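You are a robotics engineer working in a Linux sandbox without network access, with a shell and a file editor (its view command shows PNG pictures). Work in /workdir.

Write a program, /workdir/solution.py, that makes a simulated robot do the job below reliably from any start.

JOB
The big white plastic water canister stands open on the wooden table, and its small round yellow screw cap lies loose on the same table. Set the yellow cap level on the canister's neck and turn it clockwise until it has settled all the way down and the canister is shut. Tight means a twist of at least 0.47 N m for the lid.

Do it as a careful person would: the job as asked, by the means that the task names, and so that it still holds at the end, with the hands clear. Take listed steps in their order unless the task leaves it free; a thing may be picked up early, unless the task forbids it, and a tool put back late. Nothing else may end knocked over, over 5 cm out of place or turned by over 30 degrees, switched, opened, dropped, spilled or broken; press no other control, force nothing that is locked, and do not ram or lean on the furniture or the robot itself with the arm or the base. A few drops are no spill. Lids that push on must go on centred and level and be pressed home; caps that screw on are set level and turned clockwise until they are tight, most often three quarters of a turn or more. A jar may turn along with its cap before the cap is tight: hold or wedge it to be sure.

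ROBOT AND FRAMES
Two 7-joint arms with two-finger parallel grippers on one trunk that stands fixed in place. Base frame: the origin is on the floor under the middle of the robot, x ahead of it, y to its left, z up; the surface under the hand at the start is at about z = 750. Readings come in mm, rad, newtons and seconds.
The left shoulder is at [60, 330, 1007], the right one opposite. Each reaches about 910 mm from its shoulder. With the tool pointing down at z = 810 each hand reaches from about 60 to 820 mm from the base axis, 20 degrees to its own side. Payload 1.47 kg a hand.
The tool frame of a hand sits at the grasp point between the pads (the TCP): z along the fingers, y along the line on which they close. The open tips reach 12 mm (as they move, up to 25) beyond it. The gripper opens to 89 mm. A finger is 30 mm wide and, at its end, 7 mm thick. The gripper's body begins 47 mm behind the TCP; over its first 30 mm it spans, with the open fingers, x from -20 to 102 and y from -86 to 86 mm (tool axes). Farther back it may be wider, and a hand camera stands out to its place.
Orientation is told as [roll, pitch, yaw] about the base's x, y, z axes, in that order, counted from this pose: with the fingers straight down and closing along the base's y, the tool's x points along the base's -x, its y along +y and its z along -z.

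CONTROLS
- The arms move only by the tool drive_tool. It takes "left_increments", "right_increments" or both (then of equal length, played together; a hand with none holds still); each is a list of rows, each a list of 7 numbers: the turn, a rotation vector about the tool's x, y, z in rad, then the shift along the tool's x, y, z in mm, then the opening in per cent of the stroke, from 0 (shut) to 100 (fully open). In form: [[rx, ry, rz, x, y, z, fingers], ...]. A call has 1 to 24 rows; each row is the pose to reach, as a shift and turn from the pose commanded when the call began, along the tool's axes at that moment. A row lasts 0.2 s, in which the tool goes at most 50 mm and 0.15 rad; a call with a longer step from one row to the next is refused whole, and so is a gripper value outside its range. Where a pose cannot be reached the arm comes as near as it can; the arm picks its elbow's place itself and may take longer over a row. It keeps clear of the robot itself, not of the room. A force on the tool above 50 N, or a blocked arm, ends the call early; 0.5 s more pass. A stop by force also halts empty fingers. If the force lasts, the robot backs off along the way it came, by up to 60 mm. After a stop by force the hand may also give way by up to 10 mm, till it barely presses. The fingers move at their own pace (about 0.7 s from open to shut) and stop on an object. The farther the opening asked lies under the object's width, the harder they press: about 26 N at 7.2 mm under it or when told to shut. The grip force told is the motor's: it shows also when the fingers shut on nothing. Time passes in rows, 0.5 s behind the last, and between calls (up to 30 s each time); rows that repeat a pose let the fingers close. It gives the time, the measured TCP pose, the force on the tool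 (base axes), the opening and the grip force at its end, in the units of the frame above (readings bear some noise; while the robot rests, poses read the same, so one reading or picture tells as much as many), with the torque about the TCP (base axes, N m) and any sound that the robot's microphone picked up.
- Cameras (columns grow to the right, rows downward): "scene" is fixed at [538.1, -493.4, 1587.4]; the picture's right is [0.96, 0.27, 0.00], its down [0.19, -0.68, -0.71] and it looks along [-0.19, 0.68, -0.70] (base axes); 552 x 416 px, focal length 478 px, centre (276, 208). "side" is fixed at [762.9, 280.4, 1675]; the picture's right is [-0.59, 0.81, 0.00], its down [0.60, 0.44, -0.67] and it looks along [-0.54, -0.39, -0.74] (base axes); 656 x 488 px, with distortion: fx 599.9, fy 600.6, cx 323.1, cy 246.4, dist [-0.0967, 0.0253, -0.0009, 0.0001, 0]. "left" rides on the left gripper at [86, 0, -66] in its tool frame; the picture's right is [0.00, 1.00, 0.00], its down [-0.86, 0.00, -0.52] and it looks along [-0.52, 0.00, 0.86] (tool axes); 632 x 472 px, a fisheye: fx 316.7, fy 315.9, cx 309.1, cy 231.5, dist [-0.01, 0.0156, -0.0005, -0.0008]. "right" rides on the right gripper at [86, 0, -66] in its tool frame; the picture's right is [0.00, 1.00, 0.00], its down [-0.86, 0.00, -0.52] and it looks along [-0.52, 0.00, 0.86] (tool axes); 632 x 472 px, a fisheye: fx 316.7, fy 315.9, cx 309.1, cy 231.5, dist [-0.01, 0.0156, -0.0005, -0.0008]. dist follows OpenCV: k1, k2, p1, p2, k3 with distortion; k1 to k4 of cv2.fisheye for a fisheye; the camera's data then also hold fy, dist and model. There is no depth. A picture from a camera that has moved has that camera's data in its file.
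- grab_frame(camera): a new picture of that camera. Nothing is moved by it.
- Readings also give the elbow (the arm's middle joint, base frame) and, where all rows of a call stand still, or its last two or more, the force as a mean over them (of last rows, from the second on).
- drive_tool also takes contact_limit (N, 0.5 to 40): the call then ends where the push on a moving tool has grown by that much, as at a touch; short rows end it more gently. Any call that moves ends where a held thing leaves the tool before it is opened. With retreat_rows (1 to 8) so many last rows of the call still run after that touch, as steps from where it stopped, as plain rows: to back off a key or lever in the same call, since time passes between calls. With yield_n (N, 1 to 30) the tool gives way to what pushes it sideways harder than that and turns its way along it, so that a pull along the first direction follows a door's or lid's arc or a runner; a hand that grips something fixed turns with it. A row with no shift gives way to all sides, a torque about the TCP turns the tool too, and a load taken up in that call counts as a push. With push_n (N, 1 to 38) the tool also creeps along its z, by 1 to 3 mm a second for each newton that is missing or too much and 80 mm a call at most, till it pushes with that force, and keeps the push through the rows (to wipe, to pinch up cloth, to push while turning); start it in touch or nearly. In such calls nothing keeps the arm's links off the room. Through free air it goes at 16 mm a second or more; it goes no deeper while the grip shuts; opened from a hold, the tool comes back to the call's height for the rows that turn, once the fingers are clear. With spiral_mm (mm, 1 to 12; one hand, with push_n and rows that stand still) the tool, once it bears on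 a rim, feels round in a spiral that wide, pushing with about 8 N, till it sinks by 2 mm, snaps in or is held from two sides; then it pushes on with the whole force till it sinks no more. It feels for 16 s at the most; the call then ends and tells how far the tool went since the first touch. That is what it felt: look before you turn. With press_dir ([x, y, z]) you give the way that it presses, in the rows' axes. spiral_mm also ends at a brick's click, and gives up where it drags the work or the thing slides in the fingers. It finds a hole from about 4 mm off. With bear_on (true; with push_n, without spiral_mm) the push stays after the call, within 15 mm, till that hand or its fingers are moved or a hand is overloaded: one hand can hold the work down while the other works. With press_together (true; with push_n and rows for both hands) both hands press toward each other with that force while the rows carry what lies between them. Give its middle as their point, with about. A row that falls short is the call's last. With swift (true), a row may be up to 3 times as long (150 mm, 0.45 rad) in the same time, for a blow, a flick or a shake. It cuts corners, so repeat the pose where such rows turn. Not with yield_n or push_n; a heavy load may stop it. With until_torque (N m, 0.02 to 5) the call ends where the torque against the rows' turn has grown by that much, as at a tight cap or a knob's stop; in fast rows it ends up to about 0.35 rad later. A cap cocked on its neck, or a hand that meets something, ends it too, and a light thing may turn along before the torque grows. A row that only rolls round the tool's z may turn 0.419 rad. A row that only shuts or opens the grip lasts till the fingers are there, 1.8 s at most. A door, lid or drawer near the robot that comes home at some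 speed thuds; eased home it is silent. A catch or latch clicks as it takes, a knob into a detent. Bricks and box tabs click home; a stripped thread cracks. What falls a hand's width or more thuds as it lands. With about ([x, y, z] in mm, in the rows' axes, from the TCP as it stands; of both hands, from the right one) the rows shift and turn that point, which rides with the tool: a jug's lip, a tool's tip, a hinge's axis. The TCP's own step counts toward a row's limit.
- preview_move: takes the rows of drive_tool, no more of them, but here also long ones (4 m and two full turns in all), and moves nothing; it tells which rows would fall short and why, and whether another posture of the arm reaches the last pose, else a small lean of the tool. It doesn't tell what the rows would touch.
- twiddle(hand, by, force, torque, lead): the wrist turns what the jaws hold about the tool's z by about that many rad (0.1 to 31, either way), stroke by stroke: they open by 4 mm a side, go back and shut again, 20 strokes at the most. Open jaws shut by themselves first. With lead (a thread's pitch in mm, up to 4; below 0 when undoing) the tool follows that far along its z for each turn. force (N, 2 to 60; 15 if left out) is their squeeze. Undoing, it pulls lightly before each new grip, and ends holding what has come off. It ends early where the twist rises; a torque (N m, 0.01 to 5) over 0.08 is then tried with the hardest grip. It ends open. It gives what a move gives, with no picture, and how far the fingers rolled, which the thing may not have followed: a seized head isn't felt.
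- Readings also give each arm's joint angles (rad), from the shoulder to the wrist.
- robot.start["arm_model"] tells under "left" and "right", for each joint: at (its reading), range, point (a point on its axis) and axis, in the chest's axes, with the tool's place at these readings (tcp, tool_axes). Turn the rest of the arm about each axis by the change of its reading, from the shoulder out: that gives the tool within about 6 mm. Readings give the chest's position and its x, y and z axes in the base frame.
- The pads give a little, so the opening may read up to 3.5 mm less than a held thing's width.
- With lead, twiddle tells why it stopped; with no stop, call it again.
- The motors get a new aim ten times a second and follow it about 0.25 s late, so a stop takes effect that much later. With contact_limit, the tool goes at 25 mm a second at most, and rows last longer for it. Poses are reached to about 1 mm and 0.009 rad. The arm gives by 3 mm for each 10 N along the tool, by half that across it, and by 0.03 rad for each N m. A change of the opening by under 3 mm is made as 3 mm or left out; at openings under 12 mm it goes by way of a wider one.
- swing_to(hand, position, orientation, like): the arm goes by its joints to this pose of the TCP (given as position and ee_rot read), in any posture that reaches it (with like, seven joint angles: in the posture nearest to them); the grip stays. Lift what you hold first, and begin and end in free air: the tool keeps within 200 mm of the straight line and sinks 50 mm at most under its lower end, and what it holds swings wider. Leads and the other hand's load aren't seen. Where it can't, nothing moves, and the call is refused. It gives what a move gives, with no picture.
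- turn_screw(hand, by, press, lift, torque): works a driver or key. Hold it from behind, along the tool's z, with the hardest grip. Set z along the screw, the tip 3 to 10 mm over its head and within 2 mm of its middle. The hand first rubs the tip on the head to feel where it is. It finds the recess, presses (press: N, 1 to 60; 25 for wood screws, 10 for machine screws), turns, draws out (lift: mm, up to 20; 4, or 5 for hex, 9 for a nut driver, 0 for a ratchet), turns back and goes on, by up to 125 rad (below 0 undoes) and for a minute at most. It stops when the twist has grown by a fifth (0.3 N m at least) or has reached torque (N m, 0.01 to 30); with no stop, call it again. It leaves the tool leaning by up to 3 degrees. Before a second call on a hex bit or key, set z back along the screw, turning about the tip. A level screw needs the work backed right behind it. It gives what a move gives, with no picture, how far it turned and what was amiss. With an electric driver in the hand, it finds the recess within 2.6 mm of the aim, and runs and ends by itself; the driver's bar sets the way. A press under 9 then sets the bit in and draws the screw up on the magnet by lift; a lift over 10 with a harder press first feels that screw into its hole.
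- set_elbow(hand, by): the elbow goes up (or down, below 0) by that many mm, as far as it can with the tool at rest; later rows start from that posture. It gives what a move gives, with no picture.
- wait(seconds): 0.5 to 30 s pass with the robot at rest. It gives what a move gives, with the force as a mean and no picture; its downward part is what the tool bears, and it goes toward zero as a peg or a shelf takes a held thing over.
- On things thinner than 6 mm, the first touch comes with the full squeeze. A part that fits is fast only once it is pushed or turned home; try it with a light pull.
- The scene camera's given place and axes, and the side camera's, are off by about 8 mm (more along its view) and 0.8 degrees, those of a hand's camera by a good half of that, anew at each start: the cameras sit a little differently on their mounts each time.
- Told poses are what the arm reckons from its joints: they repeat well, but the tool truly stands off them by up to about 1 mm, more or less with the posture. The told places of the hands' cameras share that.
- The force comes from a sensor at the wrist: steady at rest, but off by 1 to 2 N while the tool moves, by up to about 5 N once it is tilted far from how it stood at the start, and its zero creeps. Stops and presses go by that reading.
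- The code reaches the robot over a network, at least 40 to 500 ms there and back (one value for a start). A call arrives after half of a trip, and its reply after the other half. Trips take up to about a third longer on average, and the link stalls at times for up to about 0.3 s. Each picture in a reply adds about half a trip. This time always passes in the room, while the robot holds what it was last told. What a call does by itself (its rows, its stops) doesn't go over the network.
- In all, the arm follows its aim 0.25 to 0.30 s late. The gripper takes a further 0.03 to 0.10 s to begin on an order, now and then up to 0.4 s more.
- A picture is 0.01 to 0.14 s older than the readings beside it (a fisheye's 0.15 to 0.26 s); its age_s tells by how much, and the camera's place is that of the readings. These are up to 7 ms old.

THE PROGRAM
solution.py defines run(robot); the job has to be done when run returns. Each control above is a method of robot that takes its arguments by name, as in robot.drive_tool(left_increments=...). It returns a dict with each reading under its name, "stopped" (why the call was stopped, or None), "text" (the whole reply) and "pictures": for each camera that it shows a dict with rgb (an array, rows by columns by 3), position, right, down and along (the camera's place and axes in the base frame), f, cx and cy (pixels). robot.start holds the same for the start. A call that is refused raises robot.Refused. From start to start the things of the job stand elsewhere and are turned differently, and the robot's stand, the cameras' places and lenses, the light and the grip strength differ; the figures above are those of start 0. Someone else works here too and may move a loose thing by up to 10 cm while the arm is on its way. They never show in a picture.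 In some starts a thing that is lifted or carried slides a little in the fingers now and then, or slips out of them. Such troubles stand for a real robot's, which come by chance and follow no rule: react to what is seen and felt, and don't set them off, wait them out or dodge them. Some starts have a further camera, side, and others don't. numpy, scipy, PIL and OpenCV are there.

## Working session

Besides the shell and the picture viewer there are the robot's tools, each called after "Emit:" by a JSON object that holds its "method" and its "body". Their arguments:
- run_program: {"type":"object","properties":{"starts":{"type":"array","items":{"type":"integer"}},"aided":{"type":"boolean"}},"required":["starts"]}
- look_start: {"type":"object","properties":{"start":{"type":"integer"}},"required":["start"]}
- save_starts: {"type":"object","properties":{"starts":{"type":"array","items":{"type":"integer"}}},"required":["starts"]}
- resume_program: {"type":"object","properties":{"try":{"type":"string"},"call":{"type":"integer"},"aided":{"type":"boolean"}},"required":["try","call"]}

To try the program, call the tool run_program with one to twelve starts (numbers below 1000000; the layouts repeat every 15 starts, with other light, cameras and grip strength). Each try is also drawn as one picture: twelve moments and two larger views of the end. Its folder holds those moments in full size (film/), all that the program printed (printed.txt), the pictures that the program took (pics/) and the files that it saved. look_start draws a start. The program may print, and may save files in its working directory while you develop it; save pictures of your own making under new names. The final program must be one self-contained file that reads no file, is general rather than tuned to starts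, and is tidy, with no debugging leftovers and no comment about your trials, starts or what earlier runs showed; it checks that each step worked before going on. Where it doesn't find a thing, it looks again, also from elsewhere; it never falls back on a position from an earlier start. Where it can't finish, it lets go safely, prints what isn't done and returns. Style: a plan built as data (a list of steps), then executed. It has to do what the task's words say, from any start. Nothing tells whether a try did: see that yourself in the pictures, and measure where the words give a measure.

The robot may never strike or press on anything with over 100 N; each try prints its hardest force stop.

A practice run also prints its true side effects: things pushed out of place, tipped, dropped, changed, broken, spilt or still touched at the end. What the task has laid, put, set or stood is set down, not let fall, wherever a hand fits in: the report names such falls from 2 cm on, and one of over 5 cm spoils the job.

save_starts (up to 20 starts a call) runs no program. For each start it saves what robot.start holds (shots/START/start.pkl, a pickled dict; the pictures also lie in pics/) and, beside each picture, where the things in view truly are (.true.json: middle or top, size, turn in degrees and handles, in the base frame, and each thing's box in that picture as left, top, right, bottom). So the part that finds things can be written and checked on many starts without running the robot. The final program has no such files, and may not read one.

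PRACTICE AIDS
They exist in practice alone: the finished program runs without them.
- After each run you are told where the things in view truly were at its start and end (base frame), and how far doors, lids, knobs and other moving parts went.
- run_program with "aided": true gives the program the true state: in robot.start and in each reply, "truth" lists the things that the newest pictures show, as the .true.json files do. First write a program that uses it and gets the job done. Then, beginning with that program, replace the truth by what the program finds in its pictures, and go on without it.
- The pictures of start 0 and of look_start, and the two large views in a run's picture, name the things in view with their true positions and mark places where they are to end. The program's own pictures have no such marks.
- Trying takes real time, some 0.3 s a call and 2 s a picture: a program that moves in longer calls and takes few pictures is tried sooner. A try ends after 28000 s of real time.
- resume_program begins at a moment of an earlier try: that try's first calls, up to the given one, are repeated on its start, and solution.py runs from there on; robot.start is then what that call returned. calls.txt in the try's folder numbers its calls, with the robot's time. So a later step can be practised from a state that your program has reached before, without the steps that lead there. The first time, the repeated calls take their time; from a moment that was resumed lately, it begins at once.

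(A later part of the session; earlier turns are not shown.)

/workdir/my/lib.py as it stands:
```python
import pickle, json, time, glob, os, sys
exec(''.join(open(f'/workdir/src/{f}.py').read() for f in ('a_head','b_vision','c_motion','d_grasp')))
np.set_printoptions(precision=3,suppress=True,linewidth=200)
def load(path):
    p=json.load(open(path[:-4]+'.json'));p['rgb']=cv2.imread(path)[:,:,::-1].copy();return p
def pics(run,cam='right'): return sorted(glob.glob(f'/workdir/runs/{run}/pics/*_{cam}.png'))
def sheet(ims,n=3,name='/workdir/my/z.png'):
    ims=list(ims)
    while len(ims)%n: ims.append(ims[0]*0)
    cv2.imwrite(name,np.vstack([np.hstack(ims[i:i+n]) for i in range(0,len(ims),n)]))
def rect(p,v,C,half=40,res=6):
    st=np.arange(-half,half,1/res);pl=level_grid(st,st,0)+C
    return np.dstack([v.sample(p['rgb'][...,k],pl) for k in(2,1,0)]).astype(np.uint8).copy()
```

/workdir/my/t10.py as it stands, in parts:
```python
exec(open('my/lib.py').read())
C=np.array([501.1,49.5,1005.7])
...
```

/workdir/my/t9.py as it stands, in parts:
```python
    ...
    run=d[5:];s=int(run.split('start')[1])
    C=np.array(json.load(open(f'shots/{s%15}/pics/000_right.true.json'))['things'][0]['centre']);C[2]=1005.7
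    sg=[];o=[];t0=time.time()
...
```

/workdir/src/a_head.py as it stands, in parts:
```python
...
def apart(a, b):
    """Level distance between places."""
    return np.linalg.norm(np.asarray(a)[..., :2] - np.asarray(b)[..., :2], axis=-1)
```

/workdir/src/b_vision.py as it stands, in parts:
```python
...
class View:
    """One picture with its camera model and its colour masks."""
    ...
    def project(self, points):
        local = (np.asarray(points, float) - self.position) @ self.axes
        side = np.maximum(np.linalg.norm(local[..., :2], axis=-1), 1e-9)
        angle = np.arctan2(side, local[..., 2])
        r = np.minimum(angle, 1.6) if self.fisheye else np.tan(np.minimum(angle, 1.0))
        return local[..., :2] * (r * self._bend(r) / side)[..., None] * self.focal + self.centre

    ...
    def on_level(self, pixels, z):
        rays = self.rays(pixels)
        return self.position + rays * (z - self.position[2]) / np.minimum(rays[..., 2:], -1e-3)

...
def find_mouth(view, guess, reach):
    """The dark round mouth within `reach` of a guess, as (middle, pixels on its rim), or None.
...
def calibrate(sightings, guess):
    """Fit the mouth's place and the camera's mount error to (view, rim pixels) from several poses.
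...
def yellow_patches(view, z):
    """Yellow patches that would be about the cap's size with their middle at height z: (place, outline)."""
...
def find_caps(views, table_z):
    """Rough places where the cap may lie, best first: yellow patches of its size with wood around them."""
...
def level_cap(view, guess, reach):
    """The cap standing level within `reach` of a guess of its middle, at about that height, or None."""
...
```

Emit:
{"method": "run_program", "body": {"starts": [5,31,32,33,34,36,37,38,39,40,41,42]}}

```text
start 5: the program ran to its end; ended at 33 s after 17 calls; force stops 0; side effects: none; picture: runs/013_start5/film.png
truly, at the start (base frame, mm): deionised water jug middle [456.0, 142.0, 884.0], turned -180.0 degrees
truly, at the end (base frame, mm): deionised water jug middle [456.0, 142.0, 884.0], turned -180.0 degrees; lid middle [460.0, 30.0, 761.0], turned -90.0 degrees; shoe stacker middle [591.0, -195.0, 824.0], turned -92.0 degrees; laced sneaker middle [582.0, -193.0, 805.0], turned 6.0 degrees; microfibre cloth middle [670.0, -47.0, 762.0], its own corners [[602.0, -101.0, 757.0], [682.0, 15.0, 768.0], [786.0, -24.0, 752.0], [646.0, 41.0, 768.0]], 44% lying open
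  mouth view (array([ 456.5,  142.7, 1005.7]), 55)
  mouth view (array([ 455.5,  141.3, 1006.7]), 65)
  mouth view (array([ 454.9,  143. , 1006.8]), 57)
  mouth view (array([ 455.5,  143.4, 1006.9]), 47)
  mouth view (array([ 455.6,  143.1, 1005.8]), 53)
  mouth [ 455.2  143.3 1005.7] mount [-1.646e+00  3.660e-01  9.212e+00  3.000e-03  0.000e+00  0.000e+00] misfit 0.33
TROUBLE locate_cap the cap is not where it seemed to be 8.8
right_finger_force: 0.1
right_joint angles: [0.192, -0.288, 0.471, 2.042, 0.175, 1.058, -0.136]
right_elbow: [17.9, -313.9, 1301.1]
right joints allow a turn about the tool's z of: [3.84, -2.967]
chest position: [-0.1, -0.1, 1007.0]
chest axes: [[1.0, 0.0, 0.0], [0.0, 1.0, 0.0], [0.0, 0.0, 1.0]]

start 31: the program ran to its end; ended at 26 s after 17 calls; force stops 0; side effects: none; picture: runs/013_start31/film.png
truly, at the start (base frame, mm): deionised water jug middle [498.0, 49.0, 884.0], turned -94.0 degrees
truly, at the end (base frame, mm): deionised water jug middle [498.0, 49.0, 884.0], turned -94.0 degrees; lid middle [460.0, -120.0, 761.0], turned -90.0 degrees; shoe stacker middle [591.0, -345.0, 824.0], turned -92.0 degrees; laced sneaker middle [582.0, -343.0, 805.0], turned 6.0 degrees; microfibre cloth middle [670.0, -197.0, 762.0], its own corners [[602.0, -251.0, 757.0], [682.0, -135.0, 768.0], [786.0, -174.0, 752.0], [646.0, -109.0, 768.0]], 44% lying open
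  mouth view (array([ 500.9,   49.5, 1005.7]), 58)
  mouth view None
  mouth view (array([ 499.3,   45.7, 1004.2]), 72)
  mouth view (array([ 498.1,   47.5, 1004.5]), 56)
  mouth view (array([ 498.8,   47.5, 1006. ]), 49)
  mouth [ 498.8   47.8 1006. ] mount [-1.408e+00  3.608e+00 -3.860e+00  3.000e-03  5.000e-03  3.000e-03] misfit 0.54
TROUBLE locate_cap the cap is not where it seemed to be .8
right_finger_force: 0.1
right_joint angles: [0.283, -0.564, 0.143, 2.292, 0.113, 1.105, -0.094]
right_elbow: [-50.1, -354.0, 1283.1]
right joints allow a turn about the tool's z of: [4.014, -4.014]
chest position: [0.1, -0.0, 1006.9]
chest axes: [[1.0, 0.0, 0.0], [0.0, 1.0, 0.0], [0.0, 0.0, 1.0]]

start 32: the program ran to its end; ended at 28 s after 17 calls; force stops 0; side effects: none; picture: runs/013_start32/film.png
truly, at the start (base frame, mm): deionised water jug middle [514.0, 57.0, 884.0], turned -106.0 degrees
truly, at the end (base frame, mm): deionised water jug middle [514.0, 57.0, 884.0], turned -106.0 degrees; lid middle [510.0, -170.0, 761.0], turned -90.0 degrees; shoe stacker middle [641.0, -395.0, 824.0], turned -92.0 degrees; laced sneaker middle [632.0, -393.0, 805.0], turned 6.0 degrees; microfibre cloth middle [720.0, -247.0, 762.0], its own corners [[652.0, -301.0, 757.0], [732.0, -185.0, 768.0], [836.0, -224.0, 752.0], [696.0, -159.0, 768.0]], 44% lying open
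  mouth view (array([ 510.2,   54.5, 1005.7]), 54)
  mouth view None
  mouth view (array([ 511. ,   60.4, 1005.7]), 72)
  mouth view (array([ 513.7,   55.8, 1006.6]), 50)
  mouth view (array([ 513.4,   56.2, 1005.9]), 41)
  mouth [ 513.5   56.1 1005.5] mount [-1.640e-01 -2.852e+00  4.723e+00  6.000e-03  4.000e-03  2.000e-03] misfit 0.43
TROUBLE locate_cap the cap is not where it seemed to be  88.9
right_finger_force: 0.1
right_joint angles: [-0.15, -0.511, 0.386, 2.22, 0.25, 1.107, -0.201]
right_elbow: [-36.9, -295.0, 1286.0]
right joints allow a turn about the tool's z of: [3.84, -3.142]
chest position: [0.1, -0.0, 1006.8]
chest axes: [[1.0, 0.0, 0.0], [0.0, 1.0, 0.0], [0.0, 0.0, 1.0]]

start 33: the program ran to its end; ended at 27 s after 17 calls; force stops 0; side effects: none; picture: runs/013_start33/film.png
truly, at the start (base frame, mm): deionised water jug middle [496.0, 87.0, 884.0], turned 34.0 degrees
truly, at the end (base frame, mm): deionised water jug middle [496.0, 87.0, 884.0], turned 34.0 degrees; lid middle [510.0, -120.0, 761.0], turned -90.0 degrees; shoe stacker middle [641.0, -345.0, 824.0], turned -92.0 degrees; laced sneaker middle [632.0, -343.0, 805.0], turned 6.0 degrees; microfibre cloth middle [720.0, -197.0, 762.0], its own corners [[652.0, -251.0, 757.0], [732.0, -135.0, 768.0], [836.0, -174.0, 752.0], [696.0, -109.0, 768.0]], 44% lying open
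  mouth view (array([ 498. ,   91.2, 1005.7]), 54)
  mouth view (array([ 503.8,   87.3, 1004.4]), 56)
  mouth view (array([ 496.7,   86.7, 1004.3]), 71)
  mouth view (array([ 498.6,   86.5, 1007.1]), 66)
  mouth view (array([ 496.9,   86.3, 1004.7]), 54)
  mouth [ 497.6   86.2 1005. ] mount [ 2.947e+00  5.682e+00 -1.120e-01  5.000e-03  2.000e-03  1.000e-03] misfit 0.58
TROUBLE locate_cap the cap is not where it seemed to be 9
right_finger_force: 0.1
right_joint angles: [-0.009, -0.426, 0.365, 2.164, 0.197, 1.084, -0.157]
right_elbow: [-16.0, -311.0, 1294.0]
right joints allow a turn about the tool's z of: [3.84, -3.142]
chest position: [-0.1, -0.0, 1006.8]
chest axes: [[1.0, 0.0, 0.0], [0.0, 1.0, 0.0], [0.0, 0.0, 1.0]]

start 34: the program ran to its end; ended at 28 s after 17 calls; force stops 0; side effects: none; picture: runs/013_start34/film.png
truly, at the start (base frame, mm): deionised water jug middle [510.0, 83.0, 884.0], turned 16.0 degrees
truly, at the end (base frame, mm): deionised water jug middle [510.0, 83.0, 884.0], turned 16.0 degrees; lid middle [510.0, -170.0, 761.0], turned -90.0 degrees; shoe stacker middle [641.0, -395.0, 824.0], turned -92.0 degrees; laced sneaker middle [632.0, -393.0, 805.0], turned 6.0 degrees; microfibre cloth middle [720.0, -247.0, 762.0], its own corners [[652.0, -301.0, 757.0], [732.0, -185.0, 768.0], [836.0, -224.0, 752.0], [696.0, -159.0, 768.0]], 44% lying open
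  mouth view (array([ 515. ,   84. , 1005.7]), 49)
  mouth view (array([ 515.8,   78.3, 1004.3]), 62)
  mouth view (array([ 509.9,   82.9, 1003.6]), 68)
  mouth view (array([ 511.1,   81.9, 1006.7]), 67)
  mouth view (array([ 510.9,   82.6, 1006.2]), 52)
  mouth [ 510.8   81.9 1005.3] mount [-1.506e+00  4.762e+00 -7.328e+00 -6.000e-03  0.000e+00 -1.000e-03] misfit 0.58
TROUBLE locate_cap the cap is not where it seemed to be  88.8
right_finger_force: 0.1
right_joint angles: [0.161, -0.49, 0.147, 2.238, 0.096, 1.091, -0.077]
right_elbow: [-32.2, -336.9, 1290.1]
right joints allow a turn about the tool's z of: [3.84, -3.84]
chest position: [-0.0, 0.1, 1006.9]
chest axes: [[1.0, 0.0, 0.0], [0.0, 1.0, 0.0], [0.0, 0.0, 1.0]]

start 36: the program ran to its end; ended at 21 s after 14 calls; force stops 0; side effects: none; picture: runs/013_start36/film.png
truly, at the start (base frame, mm): deionised water jug middle [462.0, 130.0, 884.0], turned -92.0 degrees; lid middle [460.0, -70.0, 761.0], turned -90.0 degrees; shoe stacker middle [591.0, -295.0, 824.0], turned -92.0 degrees
truly, at the end (base frame, mm): deionised water jug middle [462.0, 130.0, 884.0], turned -92.0 degrees; lid middle [460.0, -70.0, 761.0], turned -90.0 degrees; unlaced sneaker middle [681.0, 214.0, 814.0], turned 112.0 degrees; horsehair brush middle [748.0, 30.0, 771.0], turned -44.0 degrees
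  mouth view (array([ 460.1,  131.1, 1005.7]), 52)
  mouth view (array([ 464.1,  132.1, 1005.2]), 31)
  mouth view (array([ 456.9,  131.9, 1004. ]), 70)
  mouth view (array([ 462.4,  130.5, 1012.2]), 50)
  mouth view (array([ 461.2,  129.9, 1007.7]), 41)
  mouth [ 461.2  129.6 1007.2] mount [ 1.837  0.054  0.415 -0.003 -0.     0.009] misfit 1.95
TROUBLE measure_mouth the views of the mouth disagree  88.8
right_finger_force: 0.0
right_joint angles: [0.585, 0.553, 0.447, 1.04, -0.227, 1.59, -1.487]
right_elbow: [209.0, -204.1, 1230.9]
right joints allow a turn about the tool's z of: [4.712, -1.745]
chest position: [0.1, 0.0, 1006.9]
chest axes: [[1.0, 0.0, 0.0], [0.0, 1.0, 0.0], [0.0, 0.0, 1.0]]

start 37: the program ran to its end; ended at 24 s after 14 calls; force stops 0; side effects: none; picture: runs/013_start37/film.png
truly, at the start (base frame, mm): deionised water jug middle [512.0, 95.0, 884.0], turned 143.0 degrees
truly, at the end (base frame, mm): deionised water jug middle [512.0, 95.0, 884.0], turned 143.0 degrees; lid middle [510.0, -70.0, 761.0], turned -90.0 degrees; unlaced sneaker middle [731.0, 214.0, 814.0], turned 112.0 degrees; horsehair brush middle [798.0, 30.0, 771.0], turned -44.0 degrees; microfibre cloth middle [720.0, -147.0, 762.0], its own corners [[652.0, -201.0, 757.0], [732.0, -85.0, 768.0], [836.0, -124.0, 752.0], [696.0, -59.0, 768.0]], 44% lying open
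  mouth view (array([ 511.2,   99.9, 1005.7]), 62)
  mouth view (array([ 516.5,   95.7, 1006.1]), 70)
  mouth view (array([ 510.2,   93.4, 1005.5]), 71)
  mouth view (array([ 510.7,   94. , 1005.8]), 59)
  mouth view (array([ 509.4,   95.7, 1005.4]), 31)
  mouth [ 510.3   94.  1004.8] mount [ 2.73   3.595  3.188 -0.004  0.004  0.01 ] misfit 1.41
TROUBLE measure_mouth the views of the mouth disagree .8
right_finger_force: 0.1
right_joint angles: [0.445, 0.614, 0.553, 0.977, -0.307, 1.618, -1.457]
right_elbow: [234.0, -217.0, 1221.1]
right joints allow a turn about the tool's z of: [4.712, -1.745]
chest position: [-0.1, 0.0, 1007.2]
chest axes: [[1.0, 0.0, 0.0], [0.0, 1.0, 0.0], [0.0, 0.0, 1.0]]

start 38: the program ran to its end; ended at 31 s after 17 calls; force stops 0; side effects: none; picture: runs/013_start38/film.png
truly, at the start (base frame, mm): deionised water jug middle [548.0, 56.0, 884.0], turned -94.0 degrees
truly, at the end (base frame, mm): deionised water jug middle [548.0, 56.0, 884.0], turned -94.0 degrees; lid middle [560.0, -170.0, 761.0], turned -90.0 degrees; shoe stacker middle [691.0, -395.0, 824.0], turned -92.0 degrees; laced sneaker middle [682.0, -393.0, 805.0], turned 6.0 degrees; microfibre cloth middle [770.0, -247.0, 762.0], its own corners [[702.0, -301.0, 757.0], [782.0, -185.0, 768.0], [886.0, -224.0, 752.0], [746.0, -159.0, 768.0]], 44% lying open
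  mouth view (array([ 542.2,   58.5, 1005.7]), 49)
  mouth view (array([ 546. ,   63.4, 1004.5]), 57)
  mouth view (array([ 547. ,   58.9, 1004.5]), 70)
  mouth view (array([ 547.4,   58.1, 1006.6]), 48)
  mouth view (array([ 547.6,   57.1, 1006.5]), 43)
  mouth [ 547.6   57.6 1006.7] mount [ 4.667e+00 -2.235e+00 -6.172e+00  5.000e-03 -2.000e-03  2.000e-03] misfit 0.41
TROUBLE locate_cap the cap is not where it seemed to be : 88.8
right_finger_force: 0.1
right_joint angles: [-0.03, -0.3, 0.288, 2.072, 0.119, 1.059, -0.094]
right_elbow: [22.0, -313.9, 1302.1]
right joints allow a turn about the tool's z of: [3.84, -3.142]
chest position: [0.2, -0.1, 1007.0]
chest axes: [[1.0, 0.0, 0.0], [0.0, 1.0, 0.0], [0.0, 0.0, 1.0]]

start 39: the program ran to its end; ended at 32 s after 17 calls; force stops 0; side effects: none; picture: runs/013_start39/film.png
truly, at the start (base frame, mm): deionised water jug middle [562.0, 38.0, 884.0], turned -81.0 degrees
truly, at the end (base frame, mm): deionised water jug middle [562.0, 38.0, 884.0], turned -81.0 degrees; lid middle [560.0, -170.0, 761.0], turned -90.0 degrees; shoe stacker middle [691.0, -395.0, 824.0], turned -92.0 degrees; laced sneaker middle [682.0, -393.0, 805.0], turned 6.0 degrees; microfibre cloth middle [770.0, -247.0, 762.0], its own corners [[702.0, -301.0, 757.0], [782.0, -185.0, 768.0], [886.0, -224.0, 752.0], [746.0, -159.0, 768.0]], 44% lying open
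  mouth view (array([ 562.4,   36.2, 1005.7]), 56)
  mouth view (array([ 561.9,   36. , 1004.6]), 56)
  mouth view (array([ 561.5,   37.2, 1004.9]), 69)
  mouth view (array([ 561.9,   36.8, 1006.1]), 45)
  mouth view (array([ 562.3,   36.5, 1006.2]), 52)
  mouth [ 562.2   36.6 1006.2] mount [-1.317e+00  7.890e-01 -3.518e+00  2.000e-03  3.000e-03  2.000e-03] misfit 0.39
TROUBLE locate_cap the cap is not where it seemed to be 88.7
right_finger_force: 0.0
right_joint angles: [0.534, -0.316, -0.19, 2.096, -0.082, 1.054, 0.066]
right_elbow: [29.2, -360.0, 1302.1]
right joints allow a turn about the tool's z of: [3.142, -3.84]
chest position: [0.1, -0.0, 1006.9]
chest axes: [[1.0, 0.0, 0.0], [0.0, 1.0, 0.0], [0.0, 0.0, 1.0]]

start 40: the program ran to its end; ended at 36 s after 17 calls; force stops 0; side effects: none; picture: runs/013_start40/film.png
truly, at the start (base frame, mm): deionised water jug middle [464.0, 33.0, 884.0], turned 76.0 degrees
truly, at the end (base frame, mm): deionised water jug middle [464.0, 33.0, 884.0], turned 76.0 degrees; lid middle [460.0, -170.0, 761.0], turned -90.0 degrees; shoe stacker middle [591.0, -395.0, 824.0], turned -92.0 degrees; laced sneaker middle [582.0, -393.0, 805.0], turned 6.0 degrees; microfibre cloth middle [670.0, -247.0, 762.0], its own corners [[602.0, -301.0, 757.0], [682.0, -185.0, 768.0], [786.0, -224.0, 752.0], [646.0, -159.0, 768.0]], 44% lying open
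  mouth view (array([ 467.1,   32.4, 1005.7]), 62)
  mouth view (array([ 465.4,   28.1, 1005.9]), 62)
  mouth view (array([ 462.3,   32.2, 1005.9]), 62)
  mouth view (array([ 463.8,   31.2, 1008.5]), 63)
  mouth view (array([ 463.4,   31.3, 1007.6]), 48)
  mouth [ 463.4   31.4 1007.4] mount [-2.087e+00  3.540e+00  4.232e+00  4.000e-03 -1.000e-03  7.000e-03] misfit 0.44
TROUBLE locate_cap the cap is not where it seemed to be 
right_finger_force: 0.0
right_joint angles: [-0.379, -0.778, 0.517, 2.311, 0.468, 1.267, -0.417]
right_elbow: [-90.9, -242.1, 1248.1]
right joints allow a turn about the tool's z of: [4.014, -4.014]
chest position: [-0.1, -0.0, 1007.1]
chest axes: [[1.0, 0.0, 0.0], [0.0, 1.0, 0.0], [0.0, 0.0, 1.0]]

start 41: the program ran to its end; ended at 22 s after 14 calls; force stops 0; side effects: none; picture: runs/013_start41/film.png
truly, at the start (base frame, mm): deionised water jug middle [506.0, 68.0, 884.0], turned -91.0 degrees
truly, at the end (base frame, mm): deionised water jug middle [506.0, 68.0, 884.0], turned -91.0 degrees; unlaced sneaker middle [681.0, 164.0, 814.0], turned 112.0 degrees; lid middle [460.0, -120.0, 761.0], turned -90.0 degrees; horsehair brush middle [748.0, -20.0, 771.0], turned -44.0 degrees; microfibre cloth middle [670.0, -197.0, 762.0], its own corners [[602.0, -251.0, 757.0], [682.0, -135.0, 768.0], [786.0, -174.0, 752.0], [646.0, -109.0, 768.0]], 44% lying open
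  mouth view (array([ 506.9,   64.9, 1005.7]), 52)
  mouth view (array([ 505. ,   66.9, 1006.7]), 30)
  mouth view (array([ 503. ,   69.2, 1006.1]), 69)
  mouth view (array([ 506.1,   68.7, 1009.4]), 49)
  mouth view (array([ 504.8,   67.9, 1007.5]), 44)
  mouth [ 505.4   68.1 1007.5] mount [-2.5570e+00 -1.3000e-01  1.0164e+01  8.0000e-03 -1.0000e-03  3.0000e-03] misfit 1.69
TROUBLE measure_mouth the views of the mouth disagree 8.7
right_finger_force: 0.0
right_joint angles: [0.492, 0.482, 0.361, 1.131, -0.164, 1.555, -1.51]
right_elbow: [208.9, -229.0, 1244.0]
right joints allow a turn about the tool's z of: [4.712, -1.571]
chest position: [-0.0, 0.2, 1007.1]
chest axes: [[1.0, 0.0, 0.0], [0.0, 1.0, 0.0], [0.0, 0.0, 1.0]]

start 42: the program ran to its end; ended at 29 s after 17 calls; force stops 0; side effects: none; picture: runs/013_start42/film.png
truly, at the start (base frame, mm): deionised water jug middle [455.0, 36.0, 884.0], turned -37.0 degrees
truly, at the end (base frame, mm): deionised water jug middle [455.0, 36.0, 884.0], turned -37.0 degrees; lid middle [460.0, -170.0, 761.0], turned -90.0 degrees; shoe stacker middle [591.0, -395.0, 824.0], turned -92.0 degrees; laced sneaker middle [582.0, -393.0, 805.0], turned 6.0 degrees; microfibre cloth middle [670.0, -247.0, 762.0], its own corners [[602.0, -301.0, 757.0], [682.0, -185.0, 768.0], [786.0, -224.0, 752.0], [646.0, -159.0, 768.0]], 44% lying open
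  mouth view (array([ 456.9,   30.8, 1005.7]), 26)
  mouth view (array([ 452.9,   32.3, 1008.6]), 64)
  mouth view (array([ 455. ,   34.2, 1006.9]), 68)
  mouth view (array([ 454. ,   35.5, 1004.9]), 53)
  mouth view (array([ 453.4,   35.2, 1005. ]), 32)
  mouth [ 454.    35.1 1005.2] mount [-1.668e+00  4.480e-01  6.998e+00  2.000e-03 -8.000e-03 -0.000e+00] misfit 1.11
TROUBLE locate_cap the cap is not where it seemed to be 8.8
right_finger_force: 0.1
right_joint angles: [0.192, -0.63, 0.147, 2.335, 0.119, 1.129, -0.103]
right_elbow: [-69.9, -346.9, 1274.0]
right joints allow a turn about the tool's z of: [4.014, -4.014]
chest position: [0.0, -0.0, 1007.0]
chest axes: [[1.0, 0.0, 0.0], [0.0, 1.0, 0.0], [0.0, 0.0, 1.0]]
```

```bash
cd /workdir && cat > my/t11.py <<'E'
exec(open('my/lib.py').read())
ims=[]
for d in sorted(glob.glob('runs/013_*')):
    run=d[5:];s=int(run.split('start')[1])
    C=np.array(json.load(open(f'shots/{s%15}/pics/000_right.true.json'))['things'][0]['centre']);C[2]=1005.7
    sg=[];o=[];t0=time.time()
    for f in pics(run)[1:6]:
        p=load(f);v=View(p);r=find_mouth(v,C+[15,-20,0],50)
        im=rect(p,v,C,30,3.1)
        if r:
            sg.append((v,r[1]));o.append(len(r[1]))
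            for e in v.on_level(r[1],C[2]): im[int((e[0]-C[0]+30)*3.1)%186,int((e[1]-C[1]+30)*3.1)%186]=(0,0,255)
        else:o.append(None)
        cv2.putText(im,str(s),(2,12),0,.4,(255,0,0))
        ims.append(im[:186,:186])
    c,m,e=calibrate(sg,C)
    rad=[np.mean(apart(v.on_level(rim,c[2]),c)) for v,rim in sg]
    print(s,o,(c-C).round(1),m.round(3),round(e,2),np.round(rad,2),round(time.time()-t0,1))
sheet(ims,10)
E
python3 my/t11.py
```

```text
31 [56, 56, 72, 58, 49] [ 0.8 -1.3  0. ] [-1.241  2.848 -3.559 -0.001  0.004  0.004] 0.53 [19.99 20.3  20.52 20.53 20.62] 0.8
32 [53, 56, 72, 49, 40] [-0.6 -0.9 -0.2] [-0.006 -2.778  4.613  0.007  0.002 -0.002] 0.44 [20.15 20.39 20.49 20.5  20.63] 0.7
33 [53, 57, 70, 66, 53] [ 1.6 -0.8 -0.8] [ 2.897  5.634 -0.031  0.005  0.002  0.001] 0.55 [20.09 20.11 20.6  20.47 20.67] 0.8
34 [54, 60, 69, 67, 50] [ 0.7 -1.1  0.2] [-1.434  5.527 -8.297 -0.003 -0.     0.002] 0.56 [20.05 20.06 20.48 20.7  20.58] 0.7
36 [53, 53, 70, 51, 41] [-1.  -0.3  1. ] [ 2.083  0.445  1.415  0.002 -0.003 -0.001] 0.51 [20.02 20.48 20.49 20.55 20.59] 0.7
37 [63, 70, 71, 59, 30] [-1.4 -1.1 -0.3] [2.423 4.309 3.518 0.    0.006 0.007] 0.27 [20.38 20.29 20.51 20.54 20.48] 0.8
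38 [50, 55, 70, 48, 43] [-0.4  1.7  1. ] [ 4.708 -2.144 -6.15   0.006 -0.002 -0.   ] 0.39 [20.17 20.29 20.49 20.59 20.61] 0.8
39 [56, 51, 69, 46, 53] [ 0.1 -1.4  0.4] [-1.236  0.627 -3.241  0.002  0.002  0.001] 0.4 [20.11 20.41 20.51 20.51 20.55] 0.7
40 [68, 62, 63, 63, 48] [-0.6 -1.6  2. ] [-2.078  3.856  3.82   0.005 -0.001  0.005] 0.49 [20.05 20.3  20.51 20.63 20.61] 0.7
41 [46, 51, 70, 48, 44] [-0.7  0.1  0.9] [-1.721 -0.844 12.026  0.006 -0.007 -0.003] 0.39 [20.18 20.39 20.49 20.5  20.58] 0.8
42 [52, 62, 68, 54, None] [-1.1 -0.9  0.5] [-2.771  1.236  4.781  0.004 -0.001 -0.003] 0.55 [20.14 20.32 20.59 20.59] 0.7
5 [58, 63, 57, 48, None] [-0.9  1.3  0.1] [-1.45   0.467  8.839  0.003 -0.001  0.   ] 0.32 [20.25 20.36 20.56 20.53] 0.7
```

View /workdir/my/z.png

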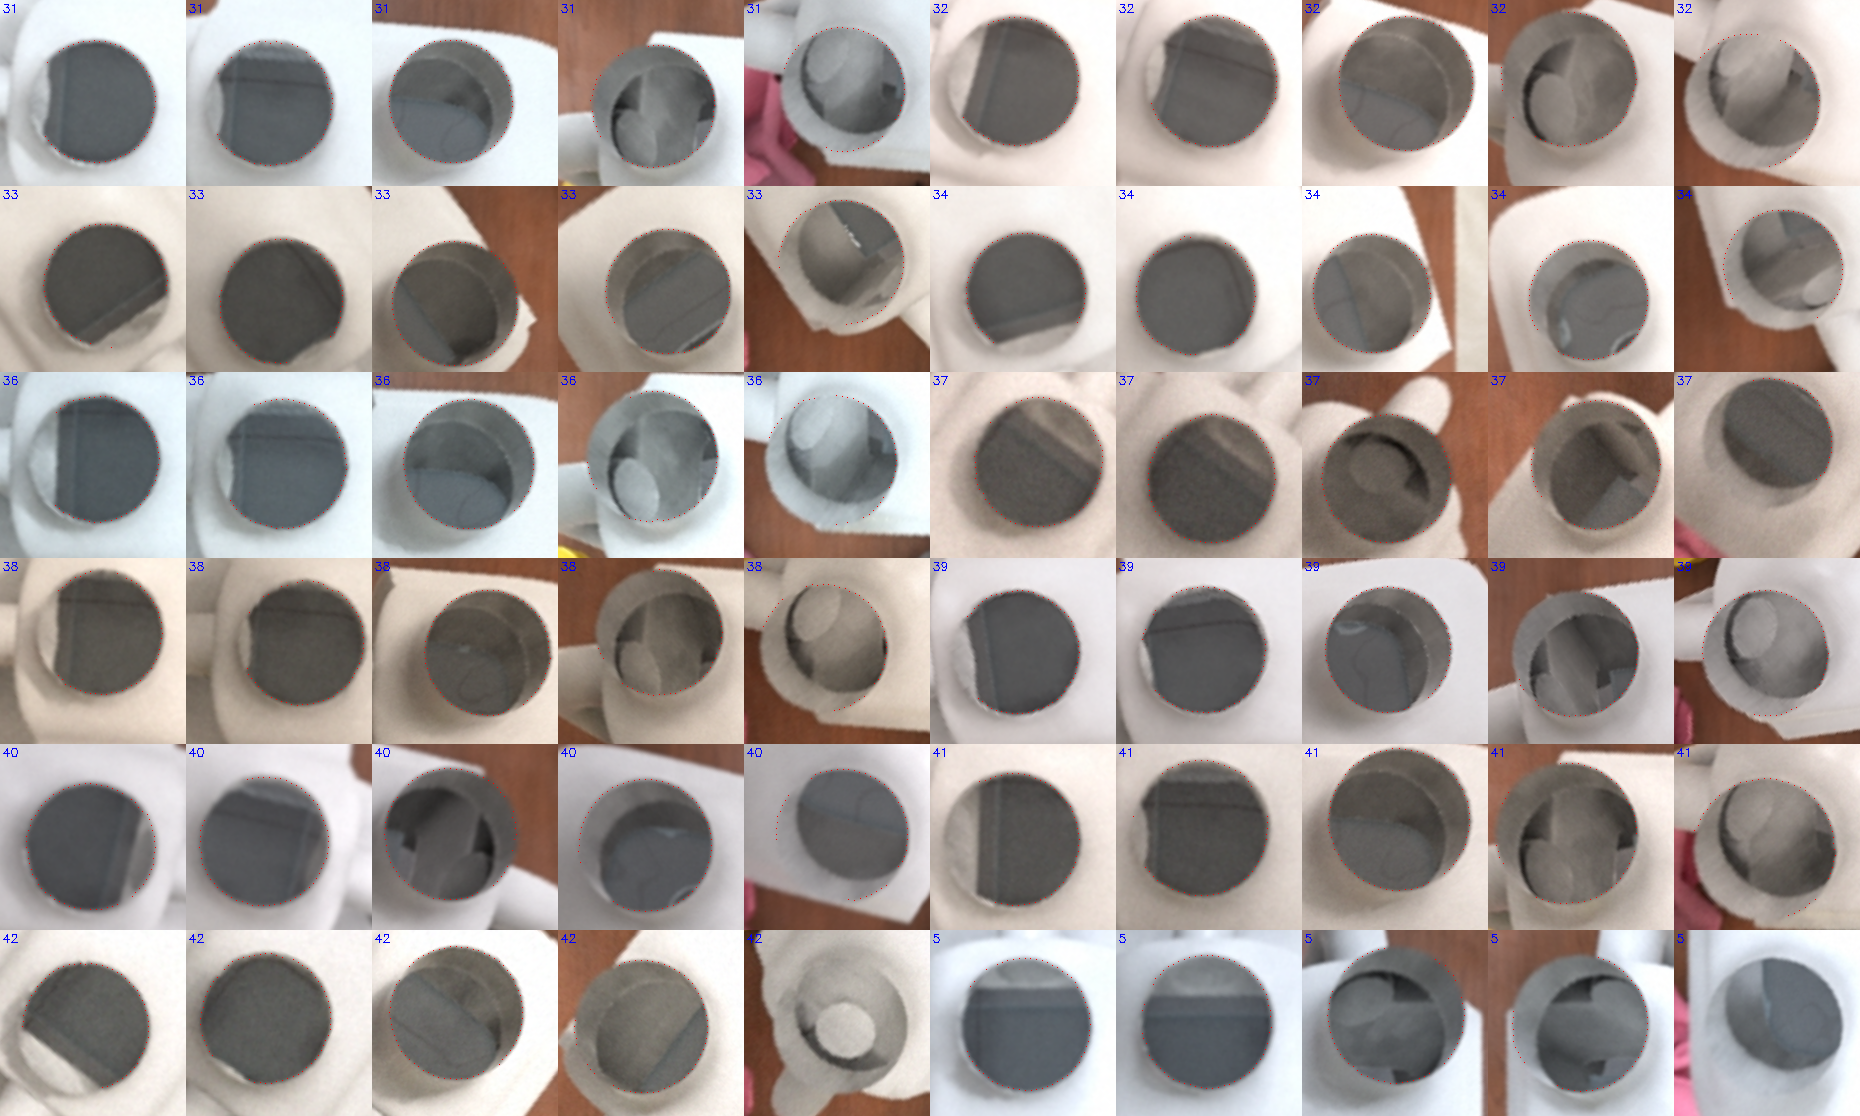

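```bash
cd /workdir && cat > my/t12.py <<'E'
exec(open('my/lib.py').read())
ims=[]
import re
for d in sorted(glob.glob('runs/013_*')):
    run=d[5:];s=int(run.split('start')[1])
    fs=pics(run)
    if len(fs)<8: continue
    p=load(fs[6]);v=View(p)
    pt=yellow_patches(v,761)
    g=find_caps([v],750)
    print(s,[q[0].round() for q in pt],g[:1],g and level_cap(v,g[0],160))
    c=v.project(g[0]).astype(int)
    ims.append(cv2.resize(p['rgb'][c[1]-30:c[1]+30,c[0]-30:c[0]+30,::-1],(240,240),interpolation=cv2.INTER_NEAREST))
    ims.append(cv2.resize(cv2.cvtColor(np.clip(v.yellowness*400,0,255).astype(np.uint8),cv2.COLOR_GRAY2BGR)[c[1]-30:c[1]+30,c[0]-30:c[0]+30],(240,240),interpolation=cv2.INTER_NEAREST))
sheet(ims,6)
E
python3 my/t12.py; cat src/b_vision.py | grep -n "0.5 \* len\|0.07"
```

```text
31 [array([ 464., -120.,  761.])] [array([ 464.152, -120.214,  760.75 ])] None
32 [array([ 505., -171.,  761.])] [array([ 505.424, -171.091,  760.75 ])] None
33 [array([ 513., -115.,  761.])] [array([ 512.827, -114.943,  760.75 ])] None
34 [array([ 516., -170.,  761.])] [array([ 515.837, -169.719,  760.75 ])] CapSighting(middle=array([ 515.648, -169.856,  760.75 ]), axis=array([0., 0., 1.]))
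38 [array([ 554., -166.,  761.])] [array([ 554.004, -165.827,  760.75 ])] None
39 [array([ 561., -172.,  761.])] [array([ 561.448, -171.748,  760.75 ])] None
40 [array([ 465., -170.,  761.])] [array([ 465.001, -170.25 ,  760.75 ])] None
42 [array([ 460., -174.,  761.])] [array([ 460.089, -174.291,  760.75 ])] None
5 [array([462.,  32., 761.])] [array([462.131,  31.818, 760.75 ])] None
211:        clear = fall.max(axis=1) > 0.07
218:    if np.sum(np.abs(fit.fun) < 0.6 + 0.8 * pixels_per_mm) < 0.5 * len(OUTWARD):
```

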